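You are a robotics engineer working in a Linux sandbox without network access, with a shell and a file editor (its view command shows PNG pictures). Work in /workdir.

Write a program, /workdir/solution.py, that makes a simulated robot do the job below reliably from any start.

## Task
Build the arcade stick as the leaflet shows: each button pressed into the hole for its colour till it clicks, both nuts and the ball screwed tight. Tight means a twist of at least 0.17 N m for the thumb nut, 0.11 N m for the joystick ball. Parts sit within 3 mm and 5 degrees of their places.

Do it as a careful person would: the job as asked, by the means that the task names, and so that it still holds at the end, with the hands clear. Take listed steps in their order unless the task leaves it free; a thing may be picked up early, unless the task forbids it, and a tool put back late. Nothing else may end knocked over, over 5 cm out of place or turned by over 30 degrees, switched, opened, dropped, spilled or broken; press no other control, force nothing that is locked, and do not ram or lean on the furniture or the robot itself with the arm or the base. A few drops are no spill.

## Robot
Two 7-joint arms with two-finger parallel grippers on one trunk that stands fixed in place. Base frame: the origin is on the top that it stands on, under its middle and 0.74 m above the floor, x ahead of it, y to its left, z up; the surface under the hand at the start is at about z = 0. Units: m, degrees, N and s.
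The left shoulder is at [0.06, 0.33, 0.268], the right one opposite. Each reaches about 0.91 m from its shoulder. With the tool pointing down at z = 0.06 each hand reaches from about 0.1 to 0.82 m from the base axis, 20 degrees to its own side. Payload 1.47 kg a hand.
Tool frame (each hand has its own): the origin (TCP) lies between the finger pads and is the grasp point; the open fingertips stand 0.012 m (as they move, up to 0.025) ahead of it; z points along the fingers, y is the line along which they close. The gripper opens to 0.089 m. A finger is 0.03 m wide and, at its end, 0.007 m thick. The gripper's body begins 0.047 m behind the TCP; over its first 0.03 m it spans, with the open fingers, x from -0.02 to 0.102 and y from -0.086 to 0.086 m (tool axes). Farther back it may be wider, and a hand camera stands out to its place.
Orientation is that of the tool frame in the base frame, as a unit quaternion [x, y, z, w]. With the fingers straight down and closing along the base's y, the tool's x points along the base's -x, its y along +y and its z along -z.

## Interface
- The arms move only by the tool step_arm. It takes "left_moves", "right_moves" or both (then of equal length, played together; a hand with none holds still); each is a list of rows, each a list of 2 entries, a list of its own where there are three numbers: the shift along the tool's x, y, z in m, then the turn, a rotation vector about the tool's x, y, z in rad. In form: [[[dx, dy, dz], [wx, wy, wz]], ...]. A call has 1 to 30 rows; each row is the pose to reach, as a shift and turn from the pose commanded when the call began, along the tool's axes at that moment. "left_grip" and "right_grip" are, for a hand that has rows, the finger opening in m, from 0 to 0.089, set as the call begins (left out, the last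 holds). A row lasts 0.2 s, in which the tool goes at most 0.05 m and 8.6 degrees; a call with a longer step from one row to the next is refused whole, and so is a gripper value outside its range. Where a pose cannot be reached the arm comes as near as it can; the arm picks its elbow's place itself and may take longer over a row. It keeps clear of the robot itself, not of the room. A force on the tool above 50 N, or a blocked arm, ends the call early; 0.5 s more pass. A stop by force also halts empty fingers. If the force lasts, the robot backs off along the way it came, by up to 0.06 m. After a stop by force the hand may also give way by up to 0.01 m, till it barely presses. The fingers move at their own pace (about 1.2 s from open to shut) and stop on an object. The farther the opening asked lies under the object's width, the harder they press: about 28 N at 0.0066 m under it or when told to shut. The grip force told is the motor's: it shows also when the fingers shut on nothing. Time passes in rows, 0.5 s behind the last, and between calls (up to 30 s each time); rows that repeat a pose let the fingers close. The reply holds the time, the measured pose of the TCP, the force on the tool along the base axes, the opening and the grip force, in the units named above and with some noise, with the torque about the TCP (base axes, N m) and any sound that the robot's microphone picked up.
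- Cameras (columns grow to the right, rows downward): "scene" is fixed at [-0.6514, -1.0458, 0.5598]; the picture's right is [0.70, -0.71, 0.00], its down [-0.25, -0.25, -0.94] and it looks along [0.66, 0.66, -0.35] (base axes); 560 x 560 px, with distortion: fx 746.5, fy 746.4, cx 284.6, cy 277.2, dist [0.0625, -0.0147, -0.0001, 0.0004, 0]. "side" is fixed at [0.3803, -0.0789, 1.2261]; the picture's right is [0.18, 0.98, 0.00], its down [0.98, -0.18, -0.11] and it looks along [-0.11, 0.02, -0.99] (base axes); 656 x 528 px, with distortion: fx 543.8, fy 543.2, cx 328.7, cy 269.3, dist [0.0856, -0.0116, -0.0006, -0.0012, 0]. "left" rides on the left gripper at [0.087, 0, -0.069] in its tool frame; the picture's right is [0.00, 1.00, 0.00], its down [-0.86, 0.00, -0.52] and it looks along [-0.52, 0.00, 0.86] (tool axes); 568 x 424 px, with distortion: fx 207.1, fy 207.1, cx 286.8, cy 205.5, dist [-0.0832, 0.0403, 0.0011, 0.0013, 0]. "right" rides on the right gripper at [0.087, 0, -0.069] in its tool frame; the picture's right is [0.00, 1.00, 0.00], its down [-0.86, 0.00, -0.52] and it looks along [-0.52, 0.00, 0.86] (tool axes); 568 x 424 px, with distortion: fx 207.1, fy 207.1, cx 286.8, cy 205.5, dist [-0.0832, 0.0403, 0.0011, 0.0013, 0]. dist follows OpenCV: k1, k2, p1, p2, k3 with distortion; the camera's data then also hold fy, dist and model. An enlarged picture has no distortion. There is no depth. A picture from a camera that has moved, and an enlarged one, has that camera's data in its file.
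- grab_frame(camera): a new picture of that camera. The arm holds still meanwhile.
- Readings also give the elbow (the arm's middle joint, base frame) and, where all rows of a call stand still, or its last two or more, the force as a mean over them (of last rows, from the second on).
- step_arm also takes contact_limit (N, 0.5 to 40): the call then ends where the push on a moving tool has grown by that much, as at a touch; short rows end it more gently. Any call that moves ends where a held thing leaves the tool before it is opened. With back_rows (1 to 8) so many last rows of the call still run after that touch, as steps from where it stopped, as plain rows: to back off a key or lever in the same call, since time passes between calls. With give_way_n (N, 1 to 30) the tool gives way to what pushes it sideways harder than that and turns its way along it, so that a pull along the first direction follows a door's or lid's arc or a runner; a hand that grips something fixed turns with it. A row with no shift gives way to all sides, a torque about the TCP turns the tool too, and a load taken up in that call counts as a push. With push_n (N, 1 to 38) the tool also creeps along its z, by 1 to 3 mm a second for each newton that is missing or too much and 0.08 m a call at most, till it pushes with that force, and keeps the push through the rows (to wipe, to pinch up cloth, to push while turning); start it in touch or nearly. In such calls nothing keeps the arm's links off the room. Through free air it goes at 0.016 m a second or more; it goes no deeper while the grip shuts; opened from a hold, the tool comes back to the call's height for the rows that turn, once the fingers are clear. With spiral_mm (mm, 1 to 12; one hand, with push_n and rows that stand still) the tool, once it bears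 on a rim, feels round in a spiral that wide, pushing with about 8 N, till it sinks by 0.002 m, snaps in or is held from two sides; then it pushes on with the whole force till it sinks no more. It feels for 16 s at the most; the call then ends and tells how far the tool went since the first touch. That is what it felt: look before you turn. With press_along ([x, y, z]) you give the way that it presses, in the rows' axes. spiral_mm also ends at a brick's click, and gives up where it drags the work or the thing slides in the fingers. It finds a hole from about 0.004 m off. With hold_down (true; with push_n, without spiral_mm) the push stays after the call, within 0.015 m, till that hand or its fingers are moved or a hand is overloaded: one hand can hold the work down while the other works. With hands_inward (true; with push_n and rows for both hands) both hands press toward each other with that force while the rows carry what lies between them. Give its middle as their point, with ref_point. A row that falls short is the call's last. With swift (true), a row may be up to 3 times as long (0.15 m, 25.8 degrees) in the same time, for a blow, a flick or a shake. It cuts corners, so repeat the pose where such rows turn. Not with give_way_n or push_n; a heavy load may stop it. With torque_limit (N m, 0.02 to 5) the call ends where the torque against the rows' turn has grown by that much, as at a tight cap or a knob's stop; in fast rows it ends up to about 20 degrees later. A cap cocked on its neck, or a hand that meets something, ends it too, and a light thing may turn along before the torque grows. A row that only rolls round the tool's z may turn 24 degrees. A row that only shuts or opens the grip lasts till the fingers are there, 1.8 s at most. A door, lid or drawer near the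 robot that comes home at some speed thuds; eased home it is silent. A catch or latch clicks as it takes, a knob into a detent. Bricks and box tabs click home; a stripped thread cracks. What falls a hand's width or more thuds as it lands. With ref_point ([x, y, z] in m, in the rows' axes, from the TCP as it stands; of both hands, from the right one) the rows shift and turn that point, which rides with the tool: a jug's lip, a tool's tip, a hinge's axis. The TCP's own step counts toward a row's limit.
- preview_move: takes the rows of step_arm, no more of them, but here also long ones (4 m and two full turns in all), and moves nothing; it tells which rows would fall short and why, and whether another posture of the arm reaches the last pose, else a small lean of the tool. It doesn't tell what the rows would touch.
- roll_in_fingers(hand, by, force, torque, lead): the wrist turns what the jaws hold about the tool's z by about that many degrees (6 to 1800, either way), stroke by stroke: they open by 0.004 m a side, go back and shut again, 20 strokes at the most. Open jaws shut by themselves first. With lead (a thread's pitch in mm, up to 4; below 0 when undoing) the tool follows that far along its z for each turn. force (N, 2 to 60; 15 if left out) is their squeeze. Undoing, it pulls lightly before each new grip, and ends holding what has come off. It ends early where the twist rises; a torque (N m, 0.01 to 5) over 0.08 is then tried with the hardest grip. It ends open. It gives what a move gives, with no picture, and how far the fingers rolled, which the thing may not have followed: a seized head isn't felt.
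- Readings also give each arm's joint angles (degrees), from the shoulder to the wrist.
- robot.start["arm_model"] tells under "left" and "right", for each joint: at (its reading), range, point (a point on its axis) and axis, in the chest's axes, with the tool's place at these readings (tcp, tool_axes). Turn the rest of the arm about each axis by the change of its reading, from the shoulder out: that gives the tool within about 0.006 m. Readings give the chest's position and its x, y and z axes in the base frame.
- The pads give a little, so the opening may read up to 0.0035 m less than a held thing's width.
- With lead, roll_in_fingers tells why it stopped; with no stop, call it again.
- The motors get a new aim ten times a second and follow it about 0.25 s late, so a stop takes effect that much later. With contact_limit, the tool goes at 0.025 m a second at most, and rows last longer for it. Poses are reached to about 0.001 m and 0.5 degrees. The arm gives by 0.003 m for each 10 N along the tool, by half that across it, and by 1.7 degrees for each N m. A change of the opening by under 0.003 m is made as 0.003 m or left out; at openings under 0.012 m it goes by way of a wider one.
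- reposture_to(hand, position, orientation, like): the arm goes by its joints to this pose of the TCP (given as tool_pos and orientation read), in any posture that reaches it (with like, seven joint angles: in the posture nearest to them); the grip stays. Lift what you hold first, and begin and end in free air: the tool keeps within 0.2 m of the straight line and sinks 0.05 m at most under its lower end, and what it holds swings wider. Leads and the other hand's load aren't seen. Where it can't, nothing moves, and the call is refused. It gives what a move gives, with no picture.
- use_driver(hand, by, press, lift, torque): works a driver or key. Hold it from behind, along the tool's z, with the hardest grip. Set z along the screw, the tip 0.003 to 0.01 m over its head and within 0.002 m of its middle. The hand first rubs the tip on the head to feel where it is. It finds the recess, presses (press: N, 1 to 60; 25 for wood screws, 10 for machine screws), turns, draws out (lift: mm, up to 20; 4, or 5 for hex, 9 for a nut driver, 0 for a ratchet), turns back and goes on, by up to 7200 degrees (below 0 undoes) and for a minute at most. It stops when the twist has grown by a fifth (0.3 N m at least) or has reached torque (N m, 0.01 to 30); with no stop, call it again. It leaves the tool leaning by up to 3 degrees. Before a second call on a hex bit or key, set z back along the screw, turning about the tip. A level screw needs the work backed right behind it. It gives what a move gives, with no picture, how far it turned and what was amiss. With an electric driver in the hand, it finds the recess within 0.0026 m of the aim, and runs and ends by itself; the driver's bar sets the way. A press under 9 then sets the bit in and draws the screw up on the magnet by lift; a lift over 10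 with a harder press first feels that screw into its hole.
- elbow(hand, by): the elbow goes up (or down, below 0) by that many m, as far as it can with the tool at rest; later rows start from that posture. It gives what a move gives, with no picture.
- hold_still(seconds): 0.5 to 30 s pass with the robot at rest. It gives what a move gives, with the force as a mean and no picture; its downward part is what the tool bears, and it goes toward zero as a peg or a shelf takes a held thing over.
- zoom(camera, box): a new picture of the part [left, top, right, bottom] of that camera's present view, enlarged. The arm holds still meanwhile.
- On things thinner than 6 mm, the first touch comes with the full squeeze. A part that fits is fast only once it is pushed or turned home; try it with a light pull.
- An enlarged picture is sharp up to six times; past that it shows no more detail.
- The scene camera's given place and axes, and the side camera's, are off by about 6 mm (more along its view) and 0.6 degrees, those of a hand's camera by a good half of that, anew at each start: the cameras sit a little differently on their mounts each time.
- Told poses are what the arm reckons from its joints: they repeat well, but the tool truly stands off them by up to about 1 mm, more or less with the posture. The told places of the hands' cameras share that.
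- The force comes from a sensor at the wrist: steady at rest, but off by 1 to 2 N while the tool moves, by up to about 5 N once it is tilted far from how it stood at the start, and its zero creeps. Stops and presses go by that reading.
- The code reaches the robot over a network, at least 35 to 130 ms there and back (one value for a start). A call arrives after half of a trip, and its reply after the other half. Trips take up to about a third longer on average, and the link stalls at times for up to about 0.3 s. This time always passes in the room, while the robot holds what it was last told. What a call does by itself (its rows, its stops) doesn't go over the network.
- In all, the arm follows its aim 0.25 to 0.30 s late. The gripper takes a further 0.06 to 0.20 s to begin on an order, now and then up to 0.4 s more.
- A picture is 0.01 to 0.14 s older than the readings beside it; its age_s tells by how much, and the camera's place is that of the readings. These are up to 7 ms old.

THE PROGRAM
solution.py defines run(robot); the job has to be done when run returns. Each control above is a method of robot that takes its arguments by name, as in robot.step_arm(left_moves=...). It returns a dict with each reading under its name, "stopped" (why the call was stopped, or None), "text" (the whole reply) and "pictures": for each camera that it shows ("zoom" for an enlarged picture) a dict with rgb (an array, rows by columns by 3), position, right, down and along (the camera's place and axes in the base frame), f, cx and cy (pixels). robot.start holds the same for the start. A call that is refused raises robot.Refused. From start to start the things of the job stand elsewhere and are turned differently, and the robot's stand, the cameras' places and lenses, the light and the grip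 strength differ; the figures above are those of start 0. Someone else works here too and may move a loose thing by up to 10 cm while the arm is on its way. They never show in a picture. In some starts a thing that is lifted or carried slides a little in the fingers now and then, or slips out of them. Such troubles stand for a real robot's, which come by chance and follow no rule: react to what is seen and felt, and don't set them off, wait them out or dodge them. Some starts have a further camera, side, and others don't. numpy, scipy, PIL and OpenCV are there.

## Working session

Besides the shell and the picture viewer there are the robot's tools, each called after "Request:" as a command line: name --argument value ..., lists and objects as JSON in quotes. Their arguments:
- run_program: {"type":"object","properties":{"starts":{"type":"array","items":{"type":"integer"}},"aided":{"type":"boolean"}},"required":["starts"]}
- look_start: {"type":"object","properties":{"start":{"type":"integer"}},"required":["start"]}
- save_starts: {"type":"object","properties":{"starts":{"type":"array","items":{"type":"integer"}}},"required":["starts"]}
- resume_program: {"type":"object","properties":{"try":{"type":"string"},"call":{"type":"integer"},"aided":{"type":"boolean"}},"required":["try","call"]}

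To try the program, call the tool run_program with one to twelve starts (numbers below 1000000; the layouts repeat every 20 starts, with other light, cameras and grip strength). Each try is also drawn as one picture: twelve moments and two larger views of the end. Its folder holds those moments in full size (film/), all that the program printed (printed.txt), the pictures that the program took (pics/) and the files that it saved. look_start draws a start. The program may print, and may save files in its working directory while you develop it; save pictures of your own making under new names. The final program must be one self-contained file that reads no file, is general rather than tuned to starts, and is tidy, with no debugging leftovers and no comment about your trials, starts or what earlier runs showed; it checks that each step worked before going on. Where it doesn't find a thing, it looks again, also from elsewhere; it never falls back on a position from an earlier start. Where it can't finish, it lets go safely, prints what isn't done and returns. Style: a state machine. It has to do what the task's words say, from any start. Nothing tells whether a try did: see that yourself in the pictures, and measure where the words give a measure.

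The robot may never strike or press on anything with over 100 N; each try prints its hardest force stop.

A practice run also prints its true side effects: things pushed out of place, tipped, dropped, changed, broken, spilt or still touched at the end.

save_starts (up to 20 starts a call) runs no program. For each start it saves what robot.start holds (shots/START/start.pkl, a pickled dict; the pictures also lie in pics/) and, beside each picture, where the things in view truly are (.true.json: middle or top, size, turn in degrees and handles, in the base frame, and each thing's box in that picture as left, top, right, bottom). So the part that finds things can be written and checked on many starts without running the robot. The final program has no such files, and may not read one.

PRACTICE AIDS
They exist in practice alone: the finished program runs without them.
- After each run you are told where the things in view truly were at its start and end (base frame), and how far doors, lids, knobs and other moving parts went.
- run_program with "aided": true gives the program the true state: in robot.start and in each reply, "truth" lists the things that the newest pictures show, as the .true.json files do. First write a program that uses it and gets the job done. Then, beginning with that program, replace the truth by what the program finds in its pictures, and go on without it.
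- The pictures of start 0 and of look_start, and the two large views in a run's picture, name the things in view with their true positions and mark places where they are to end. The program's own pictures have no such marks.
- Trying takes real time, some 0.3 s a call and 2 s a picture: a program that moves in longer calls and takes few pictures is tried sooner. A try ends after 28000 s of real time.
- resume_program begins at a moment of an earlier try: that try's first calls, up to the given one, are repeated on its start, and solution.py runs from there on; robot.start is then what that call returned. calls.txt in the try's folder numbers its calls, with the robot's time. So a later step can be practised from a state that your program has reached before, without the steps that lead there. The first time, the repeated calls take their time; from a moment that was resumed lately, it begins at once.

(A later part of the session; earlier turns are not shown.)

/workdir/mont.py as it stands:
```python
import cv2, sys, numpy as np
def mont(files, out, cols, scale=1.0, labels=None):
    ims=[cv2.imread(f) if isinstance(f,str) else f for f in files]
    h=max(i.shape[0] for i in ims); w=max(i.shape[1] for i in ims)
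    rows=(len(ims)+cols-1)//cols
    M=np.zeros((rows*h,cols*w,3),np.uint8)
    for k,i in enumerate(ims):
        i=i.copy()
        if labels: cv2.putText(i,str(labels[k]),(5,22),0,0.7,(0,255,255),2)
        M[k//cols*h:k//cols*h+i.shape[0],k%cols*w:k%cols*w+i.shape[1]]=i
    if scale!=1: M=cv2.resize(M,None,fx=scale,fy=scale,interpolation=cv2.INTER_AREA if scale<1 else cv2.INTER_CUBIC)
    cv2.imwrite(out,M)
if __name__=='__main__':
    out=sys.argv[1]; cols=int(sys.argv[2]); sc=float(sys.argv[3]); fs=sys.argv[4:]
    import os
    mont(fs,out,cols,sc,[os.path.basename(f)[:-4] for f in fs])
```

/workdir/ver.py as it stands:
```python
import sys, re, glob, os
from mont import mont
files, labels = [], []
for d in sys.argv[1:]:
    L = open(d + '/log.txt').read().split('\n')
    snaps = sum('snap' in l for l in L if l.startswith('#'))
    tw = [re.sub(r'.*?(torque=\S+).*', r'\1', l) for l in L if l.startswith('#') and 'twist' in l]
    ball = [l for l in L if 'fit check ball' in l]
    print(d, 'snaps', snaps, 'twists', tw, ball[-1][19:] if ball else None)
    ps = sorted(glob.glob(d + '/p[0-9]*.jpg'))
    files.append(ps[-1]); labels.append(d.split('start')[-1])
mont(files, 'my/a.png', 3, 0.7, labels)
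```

```bash
cd /workdir && cat src/s2_models.py
```

```text
# ---------------------------------------------------------------- what tells a part from its background
# Each contrast is higher on the part, and scaled so that a step of 1 is the weakest true edge.

TABLE_RGB = np.array([160.0, 132.0, 92.0])
HUES = {"wood": (0.17, 0.01), "grey": (0.02, 0.005), "orange": (0.44, -0.025), "red": (0.40, -0.18),
        "teal": (-0.24, 0.14), "green": (-0.04, 0.20), "navy": (-0.15, -0.03), "purple": (-0.08, -0.15)}


def chroma(rgb):
    """Warmth and greenness, which don't change with shade."""
    return rgb @ np.float32([[1, -0.5], [0, 1], [-1, -0.5]]) / (rgb.sum(axis=-1, keepdims=True) + 12)


def hue_masks(rgb):
    nearest = np.argmin(np.linalg.norm(chroma(rgb)[..., None, :] - np.float32(list(HUES.values())), axis=-1), axis=-1)
    return {name: nearest == k for k, name in enumerate(HUES)}


def tinted(name):
    return lambda rgb: -np.linalg.norm(chroma(rgb) - HUES[name], axis=-1) / 0.04


def grey(rgb):
    return -chroma(rgb)[..., 0] / 0.02


def reddish(rgb):
    """Holds also where glare turns a flat red face pink."""
    return chroma(rgb) @ np.float32([0.5, -1]) / 0.04


def bright(rgb):
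    return np.log(rgb.mean(axis=-1) + 8) / 0.06


def dark(rgb):
    return -bright(rgb)


def darkest(rgb):
    """Like dark, but blind to the edges of shadows next to a black part."""
    level = dark(rgb)
    return np.maximum(level, level.max(axis=-1, keepdims=True) - 8)


def any_change(rgb):
    """For edges that may go either way."""
    return np.concatenate([chroma(rgb) / 0.02, bright(rgb)[..., None]], axis=-1)


# ---------------------------------------------------------------- the kit
# The case and the panel share their axes: x runs from the joystick to the buttons, y toward START.

def box(x, y, length, width, z0, z1, count=12):
    return Box(*np.array([x, y, length, width, z0, z1]) * MM, count)


def cylinder(x, y, diameter, z0, z1, count=32):
    return Cylinder(*np.array([x, y, diameter, z0, z1]) * MM, count)


SHAFT_AT = (-85, -8)
STUDS_AT = [(-122, 62), (122, -62)]
START_AT = (-35, 52)
BUTTONS_AT = [(-15, 5), (23, 20), (61, 20), (99, 14), (-15, -35), (23, -20), (61, -20), (99, -26)]
FLOOR_Z, RAIL_Z, RIM_Z, PANEL_Z, STUD_Z = 8, 11, 46, 50, 60

CASE = box(0, 0, 280, 160, 0, RIM_Z, (30, 16))
CASE_INSIDE = box(0, 0, 268, 148, FLOOR_Z, RIM_Z, (30, 16))
POSTS = [cylinder(*at, 16, FLOOR_Z, RIM_Z) for at in STUDS_AT]
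RAILS = [box(40, y, 140.6, 4.7, FLOOR_Z, RAIL_Z, (20, 1)) for y in (18.5, -29.5)]
POCKET = box(*SHAFT_AT, 61.4, 61.4, FLOOR_Z, 17, 10)
POCKET_INSIDE = box(*SHAFT_AT, 55, 55, FLOOR_Z, 17, 10)


def over_the_rim(edges, eye):
    """Keeps the edges inside the case that its walls don't hide."""
    ray = eye - edges.points
    crossing = edges.points + ray * ((CASE.z1 - edges.points[:, 2]) / ray[:, 2])[:, None]
    return edges.where(CASE_INSIDE.covers(crossing, -2 * MM) & ~hidden(edges.points, eye, POSTS))


def case_model(eye):
    rim = CASE.ring(CASE.z1)
    rim.where(np.sum(rim.outward * (eye - rim.points), axis=1) < 0)
    black = [POCKET.outline(eye), POCKET_INSIDE.outline(eye, True)] + [rail.outline(eye) for rail in RAILS]
    return ([rim.shown_by(grey), CASE_INSIDE.ring(CASE.z1, True).shown_by(bright)]
            + [over_the_rim(edges, eye).shown_by(darkest) for edges in black])


PLATE = box(0, 0, 280, 160, -4, 0, (30, 18))
HOLES = {at: cylinder(*at, size, -4, 0, int(size)) for size, places in
         ((30.2, BUTTONS_AT), (24, [START_AT]), (22, [SHAFT_AT]), (7.5, STUDS_AT)) for at in places}


def panel_model(eye):
    """The panel's frame lies in its upper face. Its edge mirrors the table, and is then dark rather than blue."""
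    navy, foot = tinted("navy"), PLATE.outline(eye).points[:, 2] < 0
    return ([PLATE.outline(eye).where(~foot).shown_by(navy), PLATE.outline(eye).where(foot).shown_by(lambda rgb: navy(rgb) + dark(rgb))]
            + [hole.outline(eye, True).shown_by(navy) for hole in HOLES.values()])


CARD = box(0, 0, 144, 76, 0, 1.6, (24, 14))
CARD_HOLES = [cylinder(x, 28, 6, 0, 1.6, 16) for x in (-62, 62)]
BLOCK = box(0, 0, 32, 16, 1.6, 13.6, (8, 4))


def board_model(eye):
    green = tinted("green")
    card = [CARD.outline(eye)] + [hole.outline(eye, True) for hole in CARD_HOLES]
    return ([edges.where(~hidden(edges.points, eye, [BLOCK])).shown_by(green) for edges in card]
            + [BLOCK.outline(eye).shown_by(lambda rgb: -green(rgb))])


BODY = box(0, 0, 54, 54, 0, 36.5, 14)
SHAFT = [cylinder(0, 0, 9, 36.5, 69), cylinder(0, 0, 6, 69, 78)]


def joystick_model(eye):
    """A black box with a thin metal top."""
    if eye[2] < BODY.z1 + 10 * MM:
        shaft = SHAFT[0].flanks(eye)
        return ([edges.shown_by(darkest) for edges in BODY.ends(eye) + [BODY.flanks(eye)]]
                + [shaft.where(~hidden(shaft.points, eye, [BODY])).shown_by(any_change)])
    top = BODY.ring(BODY.z1)
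    front = np.sum(top.outward * (eye - top.points), axis=1) > 0
    return [top.where(~front & ~hidden(top.points, eye, SHAFT)).shown_by(any_change),
            BODY.ring(BODY.z1 - 1.5 * MM).where(front).shown_by(bright),
            BODY.ring(BODY.z0).where(front).shown_by(darkest), BODY.flanks(eye).shown_by(darkest),
            SHAFT[0].flanks(eye).shown_by(any_change)]


def face_ring(solid, eye, hole=False):
    """The rim of the end that faces the eye, if that shows well."""
    z, side = (solid.z1, 1) if eye[2] > solid.z1 else (solid.z0, -1)
    shows = side * unit(eye - UP * z)[2] > 0.3
    return solid.ring(z, hole).where(shows).shown_by(any_change)


def round_model(solids, contrast, bore):
    """The outline of a turned part, with the mouth of its bore."""
    def model(eye):
        return silhouette(solids, eye, contrast) + [face_ring(bore, eye, True)]
    return model


def button_solids(size):
    """The body, the flange, the cap and the sole of a button for a hole of that size."""
    return [cylinder(0, 0, size - 0.6, 4.2, 21), cylinder(0, 0, size + 3, 21, 24.4),
            cylinder(0, 0, size - 5.2, 24.4, 30), cylinder(0, 0, size - 5.4, 0.2, 0.4)]


def button_model(size, hue):
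    solids = button_solids(size)
    chamfer = [cylinder(0, 0, size - 5.4, 0.3, 4.2), cylinder(0, 0, size - 3.6, 1.7, 4.2), cylinder(0, 0, size - 1.8, 3.2, 4.2)]

    def model(eye):
        facing = np.sum(solids[0].rim()[1] * eye[:2], axis=1) > 0
        rims = [face_ring(solid, eye).where(facing) for solid in (solids[1:3] if eye[2] > 15 * MM else solids[1::2])]
        return silhouette(solids, eye, tinted(hue), chamfer) + rims
    return model


NUT = cylinder(0, 0, 24.7, 4, 13, 50)
NUT_COLLAR = cylinder(0, 0, 18, 0, 4)
NUT_BORE = cylinder(0, 0, 6.6, 0, 13, 16)
SLEEVE = cylinder(0, 0, 14, 0, 30, 24)
SLEEVE_BORE = cylinder(0, 0, 10, 0, 30, 16)
WASHER = cylinder(0, 0, 38, 0, 2.5, 48)
WASHER_BORE = cylinder(0, 0, 15, 0, 2.5, 24)
BALL_RADIUS = 17.35 * MM
BALL_CENTRE = UP * 16 * MM
BALL_BORE = cylinder(0, 0, 6.5, 0, 10, 16)
BALL_HULL = [cylinder(0, 0, 34.7, 9, 23), cylinder(0, 0, 28, 4, 28), cylinder(0, 0, 17, 0, 33.4)]


def nut_model(eye):
    """Mainly the end that faces the eye shows: its sides mirror the table."""
    if unit(eye)[2] > 0.6:
        return [face_ring(NUT, eye), face_ring(NUT_BORE, eye, True)]
    if unit(eye)[2] < -0.6:
        rim = face_ring(NUT, eye)
        return [rim.where(~hidden(rim.points, eye, [NUT_COLLAR])), face_ring(NUT_COLLAR, eye), face_ring(NUT_BORE, eye, True)]
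    return silhouette([NUT, NUT_COLLAR], eye, any_change) + [face_ring(NUT_BORE, eye, True)]


def ball_model(eye):
    toward = unit(eye - BALL_CENTRE)
    across = unit(np.cross(toward, [0.6, 0.8, 0.01]))
    angle = np.arange(48)[:, None] * 2 * np.pi / 48
    outward = np.cos(angle) * across + np.sin(angle) * np.cross(toward, across)
    sine = BALL_RADIUS / np.linalg.norm(eye - BALL_CENTRE)
    points = BALL_CENTRE + BALL_RADIUS * (sine * toward + np.sqrt(1 - sine ** 2) * outward)
    return [Edges(points, np.cross(toward, outward), outward, tinted("red")).where(points[:, 2] > 1 * MM),
            BALL_BORE.ring(0, True).where(unit(eye)[2] < -0.3).shown_by(bright)]


@dataclass(eq=False)
class Kind:
    """A kind of part. Its frame lies in its foot; lengths without a unit are in mm."""
    name: str
    hue: str
    model: object
    hull: list  # the main solid first
    width: float = 0  # between the fingers, in the grip that seats it
    tips: float = 0  # height of the fingertips over its foot, in that grip
    girth: float = 0  # between the fingers, in a leaning grip
    waist: float = 0  # height at which that grip takes it
    symmetry: int = 15  # a turn that leaves it the same
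    rests: tuple = (0,)  # heights that it is commonly found at
    lying: float = 90  # its tilt when it lies on its side

    def __post_init__(self):
        self.skin = np.concatenate([solid.skin() for solid in self.hull])
        self.middle = UP * (self.hull[0].z0 + self.hull[0].z1) / 2
        self.radius = gap(self.skin, self.middle).max()

    def resting(self, place, yaw=0.0, tilt=0.0):
        """Its pose when it rests on place."""
        R = tipped(yaw, tilt)
        return Pose(place - np.append((R @ self.middle)[:2], (self.skin @ R[2]).min()), R)

    def same_poses(self, pose):
        """The poses that can't be told from this one."""
        if self in SMALL_KINDS and 2 < pose.tilt < 178:
            pose = Pose(pose.p, tipped(heading(pose.R[:, 2]), pose.tilt))
        return [pose @ flat(0, 0, 0, yaw) for yaw in range(0, 360, self.symmetry)]


def button_kind(name, hue, size):
    return Kind(name, hue, button_model(size, hue), button_solids(size), size - 6, 25, size + 3, 22.7, lying=84)


BOARD = Kind("board", "green", board_model, [CARD, BLOCK], 16, 4, 16, 9, symmetry=360)
JOYSTICK = Kind("joystick", "grey", joystick_model, [BODY] + SHAFT, 54, 20, 54, 22, symmetry=90)
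PANEL = Kind("panel", "navy", panel_model, [PLATE], symmetry=360)
THUMB_NUT = Kind("thumb nut", "grey", nut_model, [NUT, NUT_COLLAR], 24.5, 4.5, 24.5, 8.5, rests=(0, 8))
START = button_kind("start button", "red", 24)
BUTTONS = {hue: button_kind(f"{hue} button".replace("grey", "white"), hue, 30) for hue in ("orange", "teal", "purple", "grey")}
SHAFT_SLEEVE = Kind("sleeve", "red", round_model([SLEEVE], tinted("red"), SLEEVE_BORE), [SLEEVE], 14, 15, 14, 23, rests=(0, 8))
DUST_WASHER = Kind("washer", "red", round_model([WASHER], reddish, WASHER_BORE), [WASHER], 38, -1, 38, 1.5, rests=(0, 18))
BALL = Kind("ball", "red", ball_model, BALL_HULL, 34, 8, 34, 16)
SMALL_KINDS = [THUMB_NUT, START, *BUTTONS.values(), SHAFT_SLEEVE, DUST_WASHER, BALL]
KIT = {kind: 2 if kind is THUMB_NUT or kind in BUTTONS.values() else 1 for kind in [BOARD, JOYSTICK, PANEL] + SMALL_KINDS}
LAID_IN = (BOARD, JOYSTICK, PANEL, SHAFT_SLEEVE, DUST_WASHER)
TIGHT = {THUMB_NUT: 0.25, BALL: 0.17}  # N m, half as much again as the least that is tight


@dataclass(eq=False)
class Part:
    kind: Kind
    pose: Pose

    @property
    def body(self):
        return self.pose, self.kind.hull

    @property
    def skin(self):
        return self.pose(self.kind.skin)


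def seat(kind, at, z):
    """A part in its place, in the case's frame."""
    return Part(kind, Pose(np.array([*at, z]) * MM))


def leaflet_steps(hues):
    """All parts in their seats, in the leaflet's order."""
    return ([seat(BOARD, (40, 0), RAIL_Z), seat(JOYSTICK, SHAFT_AT, FLOOR_Z), seat(PANEL, (0, 0), PANEL_Z)]
            + [seat(THUMB_NUT, at, PANEL_Z) for at in STUDS_AT]
            + [seat(START, START_AT, PANEL_Z - 21)]
            + [seat(BUTTONS[hue], at, PANEL_Z - 21) for hue, at in zip(hues, BUTTONS_AT)]
            + [seat(SHAFT_SLEEVE, SHAFT_AT, 44.5), seat(DUST_WASHER, SHAFT_AT, PANEL_Z), seat(BALL, SHAFT_AT, 78)])
```

```bash
cd /workdir && cat src/s3_arm.py src/s7_pilot.py
```

```text
# ---------------------------------------------------------------- kinematics

TOOL_DOWN = np.diag([-1.0, 1.0, -1.0])


def tool_at(p, yaw, lean=0.0):
    """The tool pointing down with its camera looking toward yaw; lean tips the wrist that way, camera on top."""
    return Pose(p, tipped(yaw, lean) @ TOOL_DOWN)


def tool_yaw(tool):
    return heading(tool.R[:, 1]) - 90


@dataclass(frozen=True)
class Stance:
    """A sort of posture: the joint angles that it resembles, and the joint that keeps to its angle."""
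    angles: tuple
    fixed: int


def elbow_up(swing):
    return Stance((0, 0, swing, 120, 0, 60, 0), 2)


USUAL = elbow_up(0)
TURNED_OVER = Stance((0, -20, 0, 160, 155, -35, 0), 4)  # the wrist flipped: it reaches closer to the base


class Chain:
    """The kinematics of one arm. Angles are in degrees."""

    def __init__(self, model, chest):
        self.zero = np.array(model["at"], float)
        self.limits = np.array(model["range"], float) + np.outer([8, 8, 8, 0, 8, 8, 8], [1, -1])
        self.points = chest(model["point"])
        self.axes = unit(np.array(model["axis"], float)) @ chest.R.T
        self.tool = chest @ Pose(model["tcp"], Rotation.from_matrix(np.array(model["tool_axes"]).T).as_matrix())
        self.shoulder = self.points[1]

    def forward(self, q):
        """The tool's pose, and a point on each joint's axis and the axis."""
        R, p = np.eye(3), np.zeros(3)
        points, axes = np.empty((7, 3)), np.empty((7, 3))
        for i, angle in enumerate(np.radians(q - self.zero)):
            points[i], axes[i] = R @ self.points[i] + p, R @ self.axes[i]
            R = R @ rotation(self.axes[i] * angle)
            p = points[i] - R @ self.points[i]
        return Pose(p, R) @ self.tool, points, axes

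    def follow(self, target, q, free):
        """The posture next to q that reaches target by the free joints, or None."""
        q = np.array(q, float)
        for _ in range(30):
            tool, points, axes = self.forward(q)
            error = np.concatenate([target.p - tool.p, 0.3 * cv2.Rodrigues(target.R @ tool.R.T)[0][:, 0]])
            size = np.linalg.norm(error)
            if size < 0.8 * MM:
                return q
            jacobian = np.vstack([np.cross(axes, tool.p - points).T, 0.3 * axes.T]) * free
            step = jacobian.T @ np.linalg.solve(jacobian @ jacobian.T + 1e-4 * np.eye(6), error * min(1, 0.1 / size))
            q += np.degrees(step)
        return None

    def keeps_up(self, path, q):
        """Whether the joints, moving as little as they can, follow the path about in their ranges and with the elbow up."""
        low, high = self.limits[:, 0] - 25, self.limits[:, 1] + 25
        for pose in path:
            q = self.follow(pose, q, np.ones(7))
            if q is None or np.any((q < low) | (q > high)) or self.forward(q)[1][3, 2] < self.shoulder[2] + 0.05:
                return False
        return True

    def posture(self, target, stance=USUAL):
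        """The joint angles that reach target in that stance, or None."""
        q = np.array(stance.angles, float)
        tool = self.forward(q)[0]
        turn = heading(target([0, 0, -0.2]) - self.shoulder) - heading(tool([0, 0, -0.2]) - self.shoulder)
        q[0] = wrap(turn) * self.axes[0, 2]
        tool, _, axes = self.forward(q)
        q[6] = wrap(tool_yaw(target) - tool_yaw(tool)) * np.sign(axes[6, 2])
        q = self.follow(target, q, np.arange(7) != stance.fixed)
        if q is not None:
            q[6] = wrap(q[6])
            if np.all((self.limits[:, 0] < q) & (q < self.limits[:, 1])):
                return q
        return None


def between(a, b, share):
    return Pose(a.p + (b.p - a.p) * share, a.R @ rotation(rotation_vector(a.R.T @ b.R) * share))


def difference(a, b):
    """The distance and the angle between two poses."""
    return np.linalg.norm(a.p - b.p), np.degrees(np.linalg.norm(rotation_vector(a.R.T @ b.R)))


# ---------------------------------------------------------------- one arm and its camera

class Trouble(Exception):
    """Something did not go as meant; the step has to be taken up again."""


ROW_SECONDS = 0.2
GIVE = 0.38 * MM  # for each newton along the tool


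class Arm:
    """Moves one arm and keeps track of the pose that it was last told, its aim."""

    def __init__(self, robot, name):
        self.robot, self.name, self.reply = robot, name, robot.start
        chest = Pose(robot.start["chest position"], np.array(robot.start["chest axes"]).T)
        self.chain = Chain(robot.start["arm_model"][name], chest)
        self.base = self.chain.shoulder * [1, 1, 0]
        self.aim, self.aim_is_exact = self.tool, True
        self.parked = False
        self.clicks = 0
        self.mount = np.zeros(6)
        self.gains = np.ones(3)
        self.lens = View(robot.start["pictures"][name], OPEN)

    def reading(self, key):
        return np.array(self.reply[f"{self.name}_{key}"], float)

    @property
    def tool(self):
        return Pose(self.reading("tool_pos"), Rotation.from_quat(self.reading("orientation")).as_matrix())

    @property
    def width(self):
        return float(self.reading("width"))

    @property
    def holds(self):
        return self.width > 5 * MM and self.reading("finger_force") > 8

    def call(self, control, **arguments):
        try:
            reply = getattr(self.robot, control)(**arguments)
        except self.robot.Refused as refusal:
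            raise Trouble(f"{control} was refused: {refusal}")
        if f"{self.name}_tool_pos" in reply:
            self.reply = reply
        self.clicks += "snap" in reply["text"]
        return reply

    def rows(self, poses):
        """The poses as steps from the aim; a turn runs on past 180 degrees."""
        rows, last = [], np.zeros(3)
        for pose in poses:
            step = self.aim.inverse() @ pose
            turn = rotation_vector(step.R)
            axis = turn / max(np.linalg.norm(turn), 1e-9)
            last = turn + 2 * np.pi * round((last - turn) @ axis / (2 * np.pi)) * axis
            rows.append([step.p.tolist(), last.tolist()])
        return {f"{self.name}_moves": rows}

    def play(self, poses, grip=None, **options):
        """One call of rows; tells whether the tool went all the way."""
        if grip is not None:
            options[f"{self.name}_grip"] = float(np.clip(grip, 0, OPEN))
        reply = self.call("step_arm", **self.rows(poses), **options)
        distance, angle = difference(self.tool, poses[-1])
        arrived = not reply["stopped"] and distance < (4 if self.aim_is_exact else 8) * MM and angle < 3
        went_far = difference(self.aim, poses[-1])[0] > 10 * MM
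        self.aim = poses[-1] if arrived and (self.aim_is_exact or not went_far) else self.tool
        self.aim_is_exact |= went_far or bool(reply["stopped"])
        return arrived

    def push(self, poses, force, **options):
        """Rows under a push along the tool, which is eased off after them."""
        reply = self.call("step_arm", **self.rows(poses), push_n=force, **options)
        self.aim, self.aim_is_exact = self.tool.raised(-GIVE * max(self.reading("ft_force")[2], 0)), False
        if reply["stopped"] and "spiral_mm" not in options:
            raise Trouble(f"the {self.name} hand's push was stopped: {reply['stopped']}")
        self.play([self.tool] * 2)
        self.aim_is_exact = False

    def glide(self, path, speed=0.15, **options):
        """Goes straight from pose to pose; tells whether it got to the last."""
        poses = []
        for start, end in zip([self.aim] + path, path):
            distance, angle = difference(start, end)
            count = max(1, int(np.ceil(max(distance / (speed * ROW_SECONDS), angle / 8.2))))
            poses += [between(start, end, (k + 1) / count) for k in range(count)]
        poses.append(path[-1])
        return all(self.play(poses[k:k + 21], **options) for k in range(0, len(poses), 21))

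    def move(self, *path, **options):
        if not self.glide(list(path), **options):
            raise Trouble(f"the {self.name} hand was stopped short: {self.reply['stopped'] or 'out of reach'}")

    def feel(self, target, force):
        """Goes slowly toward target till it is there or touches something; tells whether it got there."""
        return self.glide([target], contact_limit=force)

    def spin(self, degrees):
        """Turns the tool, which points down, to the left about its own axis."""
        count = max(1, int(np.ceil(abs(degrees) / 20)))
        if not self.play([self.aim @ flat(0, 0, 0, -degrees * min(1, (k + 1) / count)) for k in range(count + 2)]):
            raise Trouble(f"the {self.name} hand does not turn")

    def rows_in_reach(self, poses):
        """How many of these poses the tool would get to, one after the other."""
        short = re.search(r"fall short: row (\d+)", self.call("preview_move", **self.rows(poses))["text"])
        return len(poses) if short is None else int(short[1]) - 1

    def can_follow(self, path):
        picked = [path[k] for k in np.unique(np.linspace(0, len(path) - 1, 30).round().astype(int))]
        return self.chain.keeps_up(picked, self.reading("joint angles")) and self.rows_in_reach(picked) == len(picked)

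    def room_to_spin(self, degrees):
        """As much of that turn to the left as the tool can make, with a little to spare."""
        count = self.rows_in_reach([self.aim @ flat(0, 0, 0, -degrees * k / 20) for k in range(1, 22)])
        return degrees * max(count - 1, 0) / 20

    def grip(self, opening):
        self.play([self.aim] * 3, opening)

    def reposture(self, target, posture=None):
        posture = self.chain.posture(target) if posture is None else posture
        if posture is None:
            raise Trouble(f"the {self.name} arm has no posture for its place")
        reply = self.call("reposture_to", hand=self.name, position=target.p.tolist(),
                          orientation=Rotation.from_matrix(target.R).as_quat().tolist(), like=posture.tolist())
        distance, angle = difference(self.tool, target)
        if reply["stopped"] or distance > 4 * MM or angle > 3:
            self.aim = self.tool
            raise Trouble(f"the {self.name} arm did not get to its place: {reply['stopped']}")
        self.aim, self.aim_is_exact = target, True

    def roll(self, by, torque):
        """Grips, screws on and opens; tells whether the twist has risen to that torque."""
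        reply = self.call("roll_in_fingers", hand=self.name, by=by, torque=torque, lead=1)
        self.aim, self.aim_is_exact = self.tool, False
        if "no room to roll" in reply["text"]:
            raise Trouble(f"the {self.name} wrist has no room to roll")
        return "twist" in reply["text"]

    def raise_elbow(self):
        self.call("elbow", hand=self.name, by=0.15)

    def polar(self, azimuth, radius, z, turn=0.0, lean=0.0):
        """A pose round the arm's own base; with no turn the camera is outboard."""
        return tool_at(self.base + about_z(azimuth)[:, 0] * radius + UP * z, azimuth + 180 + turn, lean)

    def bearing(self, tool):
        """The azimuth, radius and turn of a pose round the arm's own base."""
        azimuth = heading(tool.p - self.base)
        return azimuth, gap(tool.p, self.base), wrap(tool_yaw(tool) - azimuth - 180)

    def look(self):
        return View(self.call("grab_frame", camera=self.name)["pictures"][self.name], self.width, self.mount, self.gains)

    def zoom(self, points, margin):
        """An enlarged picture that takes in these points and a margin round them."""
        local = (self.tool @ CAMERA_IN_TOOL).nudged(self.mount).inverse()(np.reshape(points, (-1, 3)))
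        pixels, size = self.lens.pixels(local), self.lens.size
        spare = (margin * self.lens.focal[0] / np.maximum(local[:, 2], 0.02))[:, None]
        low, high = (pixels - spare).min(axis=0), (pixels + spare).max(axis=0)
        extent = size * np.clip(((high - low) / size).max(), 1 / 6, 0.95)
        corner = np.clip((low + high - extent) / 2, 0, size - extent)
        reply = self.call("zoom", camera=self.name, box=[int(v) for v in (*corner, *(corner + extent))])
        return View(reply["pictures"]["zoom"], self.width, self.mount, self.gains)


# ---------------------------------------------------------------- getting about and looking round

HUB_Z = 0.2
LOOKOUT_Z = 0.33
FALLEN_SUPPORT = 0.3  # few edges show of a black part that lies among black ones


class Pilot:
    """Takes one hand at a time from place to place, while the other waits aside."""

    def __init__(self, planner):
        self.planner, self.scene, self.router = planner, planner.scene, Router(planner)

    @staticmethod
    def hub(arm, tool, inner=0.26, outer=0.42):
        """A pose high over the table, near the tool's, where the arm can change its posture."""
        radii = gap([tool.p, tool([0, 0, -0.2])], arm.base)
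        outward = max(inner - radii.min(), min(0.0, outer - radii.max()))
        return tool.shifted(unit((tool.p - arm.base) * [1, 1, 0]) * outward + UP * max(0.0, HUB_Z - tool.p[2]))

    def follow(self, arm, target, height, load):
        """Goes by rows to that height over target, if they also reach down to it; tells whether they do."""
        for path in self.router.routes(arm, target.raised(height), load):
            if arm.can_follow(path + [target]):
                arm.move(*path, speed=0.2 if load is None else 0.125)
                return True
        return False

    def withdraw(self, arm, load=None):
        """Goes to where the arm can change its posture."""
        hub = self.hub(arm, arm.aim)
        if difference(hub, arm.aim)[0] < 15 * MM:
            return
        rise = hub.p[2] - arm.aim.p[2]
        if not any(self.follow(arm, goal, 0.0, load) for goal in (hub, arm.aim.raised(rise))):
            if not self.follow(arm, hub.raised(-rise), 0.0, load):
                arm.raise_elbow()
            arm.glide(self.router.routes(arm, hub, load)[0])
        if arm.aim.p[2] < HUB_Z - 30 * MM:
            raise Trouble(f"the {arm.name} hand does not get clear")

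    def park(self, arm):
        if not arm.parked:
            self.withdraw(arm)
            beside_case = 0.0 if self.scene.case is None else self.scene.case.p[1] + 0.12
            azimuth = -65 if arm.name == "right" else np.degrees(np.arcsin(np.clip(beside_case / 0.38, -0.1, 0.95)))
            arm.reposture(arm.polar(azimuth, 0.38, LOOKOUT_Z))
            arm.parked = True

    def wake(self, arm):
        self.park(self.planner.other(arm))
        arm.parked = False

    def visit(self, arm, lookout, at_once=False):
        """Goes to a pose high over the table; tells whether the arm got there."""
        self.wake(arm)
        if not at_once:
            self.withdraw(arm)
        try:
            arm.reposture(lookout)
        except Trouble:
            return False
        return True

    def travel(self, arm, target, height, stance=USUAL, load=None, opening=None):
        """Goes to that height over target, in a posture that gets down to it."""
        self.wake(arm)
        if load is not None and self.follow(arm, target, height, load):
            return
        self.withdraw(arm, load)
        if opening is not None and abs(opening - arm.width) > 3 * MM:
            arm.grip(opening)
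        usual, posture = self.hub(arm, target), arm.chain.posture(target, stance)
        ways = [(usual, arm.chain.posture(usual, stance))] + [(self.hub(arm, target, inner, 1.0), posture) for inner in (0.17, 0.21)]
        for hub, posture in ways:
            try:
                arm.reposture(hub, posture)
            except Trouble:
                if load is not None and not arm.holds:
                    raise
                continue
            if self.follow(arm, target, height, load):
                return
        raise Trouble(f"the {arm.name} arm finds no way to its place")


class Scout:
    """Finds the parts and the leaflet's colour plan, and enters them in the scene."""

    def __init__(self, pilot):
        self.pilot, self.scene, self.arms = pilot, pilot.scene, pilot.planner.arms
        self.hues = None
        self.lost = None  # the kind that may lie in any way, and on the case too
        self.dismissed = []

    def lookouts(self, arm, radius=0.36, turn=0, lean=22):
        """A fan of poses that overlooks the arm's share of the table."""
        side = 1 if arm.name == "left" else -1
        poses = [arm.polar(side * azimuth, radius, LOOKOUT_Z, turn, lean) for azimuth in range(-75, 101, 25)]
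        return [pose for pose in poses if abs(pose.p[1] - self.scene.case.p[1]) < 0.6]

    def arm_for(self, place):
        return min(self.arms, key=lambda arm: gap(arm.base, place) + 0.1 * arm.parked)

    def lookouts_over(self, place, arm):
        """Poses that look down on place from three sides."""
        azimuth, radius, _ = arm.bearing(Pose(place))
        z = 0.25 if self.lost is PANEL else HUB_Z
        return [arm.polar(azimuth, np.clip(radius, 0.26, 0.52), z, turn) for turn in (0, 120, -120)]

    def look(self, arm):
        view = arm.look()
        self.scene.carve(view)
        self.notice_plates(arm, view)
        for corners in leaflet_plans(view) if self.hues is None else []:
            self.hues = self.hues or read_plan(arm.zoom(corners, 8 * MM))
        self.notice_blobs(arm, view, Grid(view.pose.p - 0.42, view.pose.p + 0.42, 2 * MM), 0)
        if self.scene.covered and self.lost in SMALL_KINDS and self.scene.lacks(self.lost):
            self.notice_blobs(arm, view, Grid(self.scene.case.p - 0.18, self.scene.case.p + 0.18, 2 * MM), PANEL_Z)

    def notice_plates(self, arm, view):
        for kind, usual, others in ((PANEL, 28, (4, 50, 70)), (BOARD, 8, (20, 45))):
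            if self.scene.lacks(kind):
                fit = find_plate(kind, view, [usual], False)
                if kind is self.lost and fit.support < 0.85:
                    fit = find_plate(kind, view, [usual, *others], True)
                if fit.support > 0.6:
                    zoom = arm.zoom(fit.pose(kind.skin), 8 * MM)
                    fit = best_fit(kind.model, either_way(fit.pose), [zoom], lying_freedom(kind, fit.pose), 3 * MM)
                    self.scene.add(Part(kind, fit.pose))

    def notice_blobs(self, arm, view, grid, level):
        """Looks closer at what may be a missing part, and at what has turned up on the bare table."""
        scene = self.scene
        known = scene.bodies() + [(scene.case, [CASE])] * (level == 0)
        for hue, place, area in blobs(view, grid, level * MM, known):
            kinds = [JOYSTICK] if hue == "grey" and area > 2000 else [kind for kind in SMALL_KINDS if kind.hue == hue]
            if level:
                levels = {kind: (PANEL_Z, PANEL_Z - 21) for kind in kinds if kind is self.lost and scene.over_case(place)}
            else:
                wanted = any(scene.lacks(kind) for kind in kinds) or scene.grid.read(scene.heights, place) == 0
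                levels = {kind: kind.rests for kind in kinds if wanted and not scene.over_case(place)}
            if levels and self.is_new(place) and not self.examine(arm, place, levels, 65 if area > 2000 else 40):
                self.dismissed.append(place)

    def is_new(self, place):
        known = any(gap(part.pose(part.kind.middle), place) < min(part.kind.radius, 35 * MM) + 3 * MM for part in self.scene.loose)
        in_reach = place[0] > -0.08 and min(gap(place, arm.base) for arm in self.arms) < 0.72
        return in_reach and not known and sum(gap(place, other) < 15 * MM for other in self.dismissed) < 3

    def examine(self, arm, place, levels, margin):
        """Enters the part that an enlarged view shows at that place; tells whether there is one."""
        on_case = self.scene.over_case(place)
        blockers = [body for body in self.scene.assembly() if body[1] in (CASE_HULL, PANEL.hull) and on_case]
        part = identify(arm.zoom(place, margin * MM), place, levels, self.lost, blockers)
        if part is None or self.scene.is_seated(part):
            return False
        self.scene.add(part)
        return True

    def search_round(self, seat, near):
        """Looks for a lost part round the place where it was last, also where it makes no patch of its own."""
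        arm, kind, views = self.arm_for(near), seat.kind, []
        middle, z = seat.pose(kind.middle), seat.pose.p[2] / MM
        for lookout in self.lookouts_over(near, arm):
            if self.scene.lacks(kind) and self.pilot.visit(arm, lookout):
                self.look(arm)
                if self.scene.lacks(kind) and kind is JOYSTICK:
                    views.append(arm.zoom(np.append(near[:2], 30 * MM), 75 * MM))
                if self.scene.lacks(kind) and kind in SMALL_KINDS and gap(middle, near) < 50 * MM:
                    self.examine(arm, middle, {kind: (z, z + 4) + (z + 24.5,) * (kind is DUST_WASHER)}, 45)
        if self.scene.lacks(kind) and views:
            fit = find_fallen(kind, views, near, [(self.scene.case, CASE_HULL)])
            if fit.support > FALLEN_SUPPORT and fit.count > 30 * len(views):
                self.scene.add(Part(kind, fit.pose))

    def search(self, found, near):
        """Looks from more and more places, first at what lies round near, till found() holds."""
        for radius, turn, lean in ((0.36, 0, 22), (0.30, 0, 0), (0.40, 90, 0), (0.40, -90, 0), (0.42, 180, 15)):
            self.dismissed = []
            for arm in sorted(self.arms, key=lambda arm: gap(arm.base, near)):
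                for lookout in sorted(self.lookouts(arm, radius, turn, lean), key=lambda pose: gap(pose.p, near)):
                    if self.pilot.visit(arm, lookout):
                        self.look(arm)
                    if found():
                        return True
        return False

    def find_bore(self, ball):
        """Sets the ball's pose by its bore; tells whether that shows from any side."""
        arm = self.arm_for(ball.pose.p)
        for lookout in self.lookouts_over(ball.pose.p, arm):
            if self.pilot.visit(arm, lookout):
                view = arm.zoom(ball.skin, 10 * MM)
                upright = Pose(ball.pose(BALL_CENTRE) - BALL_CENTRE)
                ball.pose = fit_model(ball_model, upright, [view], freedom((5, 5, 2), (0, 0, 0)), 6 * MM).pose
                pose = ball_attitude(view, ball.pose)
                if pose is not None:
                    ball.pose = pose
                    return True
        return False
```

```bash
cd /workdir && cat h_wash.py; cat build.py; cat lg.sh; cat off.py | head -80; grep -n "def fingertips" -A8 src/s1_geom.py; grep -n "def gripper_skin" -A22 src/s1_geom.py
```

```text
def HOOK(job):
    job.state = State.DONE
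    arm = job.arms[0]
    job.pilot.wake(arm)
    home = flat(0.36, 0.0, 0, 165)
    pose = next(p for p in job.scene.loose if p.kind is DUST_WASHER).pose
    pose = flat(*pose.p, -15)
    tool = tool_at(UP * 0, 0)
    def true_washer():
        r = LOG._r.grab_frame(camera='left'); LOG.n += 1
        T = r['truth']; T = T['things'] if isinstance(T, dict) else T
        t = [x for x in T if 'washer' in x['name']]
        return np.array(t[0]['centre']) if t else np.zeros(3)
    job.pilot.travel(arm, pose @ tool @ Pose([0, 0, -0.024]), 0.06, opening=0.058)
    for rep in range(9):
      for name, opening, tips, shut, lim in VARIANTS:
        w = true_washer()
        if not w.any(): print('gone'); return
        pose = flat(w[0], w[1], 0, -25 + 7 * rep)
        fit = fit_model(DUST_WASHER.model, pose, [arm.zoom(pose(DUST_WASHER.skin), 0.02)], freedom((5, 5, 3), (0, 0, 0)), 6 * MM)
        target = flat(*fit.pose.p[:2], tips * MM, pose.yaw) @ tool @ Pose([0, 0, -fingertips(0.038)])
        arm.grip(opening * MM); arm.glide([target.raised(0.012)])
        arm.feel(target, lim); z0, f0 = arm.tool.p[2], arm.reading('ft_force')[2]
        arm.grip(shut * MM); z1, f1, w1, g1 = arm.tool.p[2], arm.reading('ft_force')[2], arm.width, arm.reading('finger_force')
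        arm.feel(arm.aim.raised(0.008), 12)
        ok = arm.holds and arm.width > 0.03
        under = (arm.tool.p[2] - fingertips(0.0365) - true_washer()[2]) / MM if ok else 0
        a = arm.aim
        for k in range(3):
            if arm.holds: arm.glide([a.shifted([0.03, 0, 0]), a.shifted([0, 0.03, 0.002]) @ flat(0, 0, 0, 20), a], speed=0.15); arm.call('hold_still', seconds=1)
        ok2 = arm.holds and arm.width > 0.03
        under2 = (arm.tool.p[2] - fingertips(0.0365) - true_washer()[2]) / MM if ok2 else 0
        print(name, f'z {z0/MM:.1f} F {f0:.0f} -> {z1/MM:.1f} F {f1:.0f} w {w1/MM:.1f}/{g1:.0f}', ok, ok2, f'tips over middle {under:.2f} {under2:.2f}')
        if arm.holds: arm.feel(arm.aim.raised(-0.015), 3)
        arm.grip(0.05); arm.glide([Pose(arm.aim.p * [1, 1, 0] + UP * 0.07, arm.aim.R)])
VARIANTS = [('deep ', 58, -4, 0, 6), ('deep+', 66, -7, 0, 6), ('now  ', 58, -0.8, 0, 6)]
"""build.py dev|final [run_dir call [hook.py]]: concatenates the sources into solution.py"""
import sys,glob,pickle,base64,zlib,os
mode=sys.argv[1]
hooks=[a for a in sys.argv[2:] if a.endswith('.py')]; args=[a for a in sys.argv[2:] if not a.endswith('.py')]
s=''.join(open(f).read() for f in sorted(glob.glob('src/s*.py'))+([] if mode=='final' else ['dev.py'])+hooks)
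if args:
    d=args[0].rstrip('/'); st={'call':int(args[1])}
    first=sorted(glob.glob('runs/*_start'+d.split('_start')[1]+'/start.pkl'))[-1]
    st['start']=pickle.loads(zlib.decompress(open(first,'rb').read()))
    st['state']=open(f'{d}/state{int(args[1]):04d}.pkl','rb').read()
    s=s.replace('STATE = None','STATE = pickle.loads(zlib.decompress(base64.b64decode(%r)))'%base64.b64encode(zlib.compress(pickle.dumps(st))))
open('solution.py','w').write(s); compile(s,'solution.py','exec'); print(len(s.split('\n')),'lines')
#!/bin/bash
# lg.sh run from to : log between call numbers, without picture lines
awk -v a=$2 -v b=$3 '/^#[0-9]+/{n=substr($1,2)+0} n>=a && n<=b' runs/$1/log.txt | grep -v -E "^#[0-9]+ prev [lr]$" | awk '/^#[0-9]+ (grab|zoom) [lr]$/{printf "%s%s ", $1, substr($2,1,1); next} {print}' | cut -c1-${4:-200}
from scipy.optimize import least_squares
import json,glob,os,pickle,zlib,re,io
for f in sorted(glob.glob('src/s*.py')): exec(compile(open(f).read(),f,'exec'))
from mont import mont
from truths import truth
def bgr(rgb): return np.clip(rgb,0,255).astype(np.uint8)[...,::-1].copy()
def draw(view,pose,groups,reach=1e-3,blockers=(),s=2):
    im=cv2.resize(bgr(view.rgb),None,fx=s,fy=s,interpolation=cv2.INTER_CUBIC)
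    m=match_edges(view,pose,groups,reach,blockers)
    for p,q,f in zip(view.project(pose(m.points)),m.pixels,m.found):
        cv2.circle(im,tuple(np.int32(((p+.5)*s-.5)*16)),20,(0,255,255),-1,cv2.LINE_AA,4)
        if f: cv2.circle(im,tuple(np.int32(((q+.5)*s-.5)*16)),14,(255,0,255),-1,cv2.LINE_AA,4)
    return im
def dfit(view,kind,pose,reach=1e-3,blockers=(),s=1):
    model=kind.model if isinstance(kind,Kind) else kind
    return draw(view,pose,model(pose.inverse()(view.pose.p)),reach,blockers,s)
C20={k:Pose(*v) for k,v in pickle.load(open('my/cases20.pkl','rb')).items()}
_s=pickle.load(open('shots/5/start.pkl','rb')); _chest=Pose(_s['chest position'],np.array(_s['chest axes']).T)
ch={h:Chain(_s['arm_model'][h],_chest) for h in('left','right')}
_P={}
def rpic(run,n):
    if run not in _P: _P[run]=pickle.load(open(f'runs/{run}/pics.pkl','rb'))
    p=dict(_P[run][n]); f=glob.glob(f'runs/{run}/p{n:04d}.*')[0]; p['rgb']=cv2.imread(f)[...,::-1].copy(); return p
def cal(run):
    c,p=pickle.load(open(f'runs/{run}/cal.pkl','rb')); return {h:c[h][0] for h in c},{h:c[h][1] for h in c},Pose(*p)
def cview(run,n):
    M,G,_=cal(run); p=rpic(run,n); return View(p,p['width'],M[p['hand']],G[p['hand']])
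def mm(p): return np.round(np.asarray(p)*1e3,2)
def show(T): return f'{mm(T.p)} yaw {T.yaw:.2f} tilt {T.tilt:.2f}'
np.set_printoptions(suppress=True,linewidth=170)
def dims(make,p0,views,pose,free=(1,1,.3),reach=(3,2,1.2,.8),prior=3.):
    """fit shape parameters p (mm) and the place; make(p) -> model"""
    x=np.r_[p0,0,0,0].astype(float); n=len(p0); x0=x.copy()
    for r in reach:
        P=pose.shifted(x[n:]*MM); eyes=[P.inverse()(v.pose.p) for v in views]
        ms=[match_edges(v,P,make(x[:n])(e),r*MM) for v,e in zip(views,eyes)]
        def err(y):
            Q=pose.shifted(y[n:]*MM); out=[]
            for v,e,m in zip(views,eyes,ms):
                pts=np.concatenate([g.points for g in make(y[:n])(e)])
                if len(pts)<=m.index.max(): return np.full(N,1e3)
                out.append((np.sum((v.project(Q(pts[m.index]))-m.pixels)*m.normals,1)/m.scale*1e3)[m.found]/.1)
            return np.concatenate(out+[(y[:n]-x0[:n])/prior,y[n:]/np.array(free)/3])
        N=sum(m.found.sum() for m in ms)+len(x)
        x=least_squares(err,x,loss='soft_l1',diff_step=None).x
    return x[:n].round(2),pose.shifted(x[n:]*MM),np.median(np.abs(err(x)))*.1
class Fake:
    class Refused(Exception): pass
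def job_at(run,n):
    st=pickle.loads(zlib.decompress(open(sorted(glob.glob('runs/*_start'+run.split('_start')[1]+'/start.pkl'))[-1],'rb').read())); r=Fake(); r.start=st
    class L(pickle.Unpickler):
        def persistent_load(s,i):
            return {'kind':lambda:next(k for k in KIT if k.name==i[1]),'g':lambda:globals()[i[1]],'robot':lambda:r,'none':lambda:None,'reply':lambda:st,'lens':lambda:View(st['pictures'][i[1]],OPEN),'grid':lambda:Scene([]).grid}[i[0]]()
    return L(io.BytesIO(zlib.decompress(open(f'runs/{run}/state{n:04d}.pkl','rb').read()))).load()
290:def fingertips(opening):
291-    """How far the fingertips stand ahead of the TCP: they swing on links 55 mm long."""
292-    return np.sqrt(0.055 ** 2 - (opening / 2 - 0.009) ** 2) - 0.030
293-
294-
295-def gripper_solids(opening):
296-    """What may hide things from the hand's own camera, in the tool frame."""
297-    tip = fingertips(opening)
298-    solids = [Box(0, 0, 0.078, 0.112, -0.2, -0.041)]
306:def gripper_skin(opening):
307-    """Points on the fingers, their links, the body, the camera and the wrist, in the tool frame."""
308-    tip = fingertips(opening)
309-    solids = [Box(0, 0, 0.078, 0.112, -0.12, -0.047, (4, 5)), Box(0.081, 0, 0.042, 0.096, -0.08, -0.047, (3, 7)),
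310-              Box(0.05, 0, 0.07, 0.04, -0.055, -0.047, (5, 2)), Cylinder(0, 0, 0.1, -0.2, -0.13, 10)]
311-    for side in (1, -1):
312-        solids.append(Box(0, side * (opening / 2 + 3.5 * MM), 31 * MM, 7 * MM, tip - 38 * MM, tip, (6, 2)))
313-        solids.append(Box(0, side * (opening / 2 + 11 * MM), 18 * MM, 8 * MM, tip - 38 * MM, tip - 12 * MM, (3, 1)))
314-        solids.append(Box(0, side * (opening / 2 + 22 * MM), 28 * MM, 44 * MM, tip - 50 * MM, tip - 38 * MM, (3, 4)))
315-    return np.concatenate([solid.skin() for solid in solids])
316-
317-
318-class View:
319-    """One picture of a hand camera. mount is the camera's measured offset from its told pose."""
320-
321-    def __init__(self, picture, opening, mount=np.zeros(6), gains=np.ones(3)):
322-        self.raw = np.asarray(picture["rgb"], np.float32)
323-        self.rgb = self.raw * np.float32(gains)
324-        self.size = np.array(self.raw.shape[1::-1])
325-        axes = np.array([picture["right"], picture["down"], picture["along"]], float).T
326-        self.told = Pose(picture["position"], Rotation.from_matrix(axes).as_matrix())
327-        self.pose = self.told.nudged(mount)
328-        self.tool = self.told @ CAMERA_IN_TOOL.inverse()
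```

```bash
cd /workdir && grep -n "TROUBLE" runs/057_start*/log.txt | cut -c1-200; python3 ver.py runs/057_start* 2>&1 | tail -30
```

```text
runs/057_start160/log.txt:168:!! TROUBLE locate the joystick is not where it was
runs/057_start160/log.txt:817:!! TROUBLE approach the left arm finds no way to its place
runs/057_start160/log.txt:833:!! TROUBLE approach the right arm finds no way to its place
runs/057_start160/log.txt:846:!! TROUBLE approach the left arm finds no way to its place
runs/057_start160/log.txt:947:!! TROUBLE locate the orange button is not where it was
runs/057_start162/log.txt:520:!! TROUBLE locate the start button is not where it was
runs/057_start163/log.txt:1125:!! TROUBLE insert the washer has left the fingers
runs/057_start163/log.txt:1149:!! TROUBLE locate the ball is not where it was
runs/057_start164/log.txt:534:!! TROUBLE insert the start button has left the fingers
runs/057_start167/log.txt:427:!! TROUBLE tighten the thumb nut is not on its thread
runs/057_start167/log.txt:624:!! TROUBLE carry the right arm finds no way to its place
runs/057_start167/log.txt:658:!! TROUBLE locate the orange button is not where it was
runs/057_start167/log.txt:1063:!! TROUBLE locate the sleeve is not where it was
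runs/057_start167/log.txt:1099:!! TROUBLE carry the right arm finds no way to its place
runs/057_start167/log.txt:1176:!! TROUBLE pick the fingers did not close on the washer as meant
runs/057_start167/log.txt:1205:!! TROUBLE pick the fingers did not close on the washer as meant
runs/057_start167/log.txt:1233:!! TROUBLE pick the fingers did not close on the washer as meant
runs/057_start167/log.txt:1261:!! TROUBLE pick the fingers did not close on the washer as meant
runs/057_start167/log.txt:1290:!! TROUBLE pick the fingers did not close on the washer as meant
runs/057_start167/log.txt:1319:!! TROUBLE pick the fingers did not close on the washer as meant
runs/057_start167/log.txt:1348:!! TROUBLE pick the fingers did not close on the washer as meant
runs/057_start167/log.txt:1376:!! TROUBLE pick the fingers did not close on the washer as meant
runs/057_start167/log.txt:1404:!! TROUBLE pick the fingers did not close on the washer as meant
runs/057_start167/log.txt:1432:!! TROUBLE pick the fingers did not close on the washer as meant
runs/057_start167/log.txt:1461:!! TROUBLE pick the fingers did not close on the washer as meant
runs/057_start167/log.txt:1491:!! TROUBLE pick the fingers did not close on the washer as meant
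runs/057_start167/log.txt:1522:!! TROUBLE pick the fingers did not close on the washer as meant
runs/057_start167/log.txt:1551:!! TROUBLE pick the fingers did not close on the washer as meant
runs/057_start167/log.txt:1581:!! TROUBLE pick the fingers did not close on the washer as meant
runs/057_start168/log.txt:959:!! TROUBLE carry the right arm finds no way to its place
runs/057_start168/log.txt:1189:!! TROUBLE locate the ball is not where it was
runs/057_start170/log.txt:196:!! TROUBLE approach the left arm finds no way to its place
runs/057_start170/log.txt:950:!! TROUBLE carry the right arm finds no way to its place
runs/057_start170/log.txt:1238:!! TROUBLE pick the fingers did not close on the washer as meant
runs/057_start170/log.txt:1283:!! TROUBLE align the left hand was stopped short: stopped in row 1 (left hand): the held thing left the tool; the commanded pose is now the measured one
runs/057_start170/log.txt:1325:!! TROUBLE carry the left arm did not get to its place: stopped (left hand): the held thing left the tool; the commanded pose is now the measured one
runs/057_start170/log.txt:1349:!! TROUBLE pick the fingers met something on their way to the washer
runs/057_start170/log.txt:1377:!! TROUBLE pick the fingers met something on their way to the washer
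runs/057_start170/log.txt:1407:!! TROUBLE pick the fingers met something on their way to the washer
runs/057_start170/log.txt:1436:!! TROUBLE pick the fingers met something on their way to the washer
runs/057_start170/log.txt:1465:!! TROUBLE pick the fingers met something on their way to the washer
runs/057_start170/log.txt:1493:!! TROUBLE pick the fingers met something on their way to the washer
runs/057_start170/log.txt:1520:!! TROUBLE pick the fingers met something on their way to the washer
runs/057_start170/log.txt:1548:!! TROUBLE pick the fingers met something on their way to the washer
runs/057_start170/log.txt:1576:!! TROUBLE pick the fingers met something on their way to the washer
runs/057_start170/log.txt:1606:!! TROUBLE pick the fingers met something on their way to the washer
runs/057_start170/log.txt:1634:!! TROUBLE pick the fingers met something on their way to the washer
runs/057_start160 snaps 9 twists ['torque=0.25', 'torque=0.25', 'torque=0.17'] [287.  32.  78.] yaw -45.0 tilt 0.0 moved [-0.6 -0.4 -0.9] sup 1.00 n 48
runs/057_start162 snaps 9 twists ['torque=0.25', 'torque=0.25', 'torque=0.17'] [287.1 336.3  78.5] yaw -105.7 tilt 0.0 moved [ 1.2 -1.8  0.1] sup 0.88 n 42
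runs/057_start163 snaps 9 twists ['torque=0.25', 'torque=0.25', 'torque=0.17'] [236.4 284.8  78.9] yaw -121.0 tilt 0.0 moved [ 1.5 -1.4  0.6] sup 0.85 n 41
runs/057_start164 snaps 9 twists ['torque=0.25', 'torque=0.25', 'torque=0.17'] [287.  334.8  78.8] yaw -106.1 tilt 0.0 moved [ 1.1 -2.6  0.7] sup 0.81 n 39
runs/057_start167 snaps 9 twists ['torque=0.25', 'torque=0.25'] None
runs/057_start168 snaps 9 twists ['torque=0.25', 'torque=0.25', 'torque=0.17'] [289.  236.3  78.1] yaw -30.1 tilt 0.0 moved [-0.6  0.   0.2] sup 0.96 n 46
runs/057_start170 snaps 9 twists ['torque=0.25', 'torque=0.25', 'torque=0.17'] [231.8 289.1  78.5] yaw -106.5 tilt 0.0 moved [ 1.3 -1.9  0.1] sup 0.83 n 40
```

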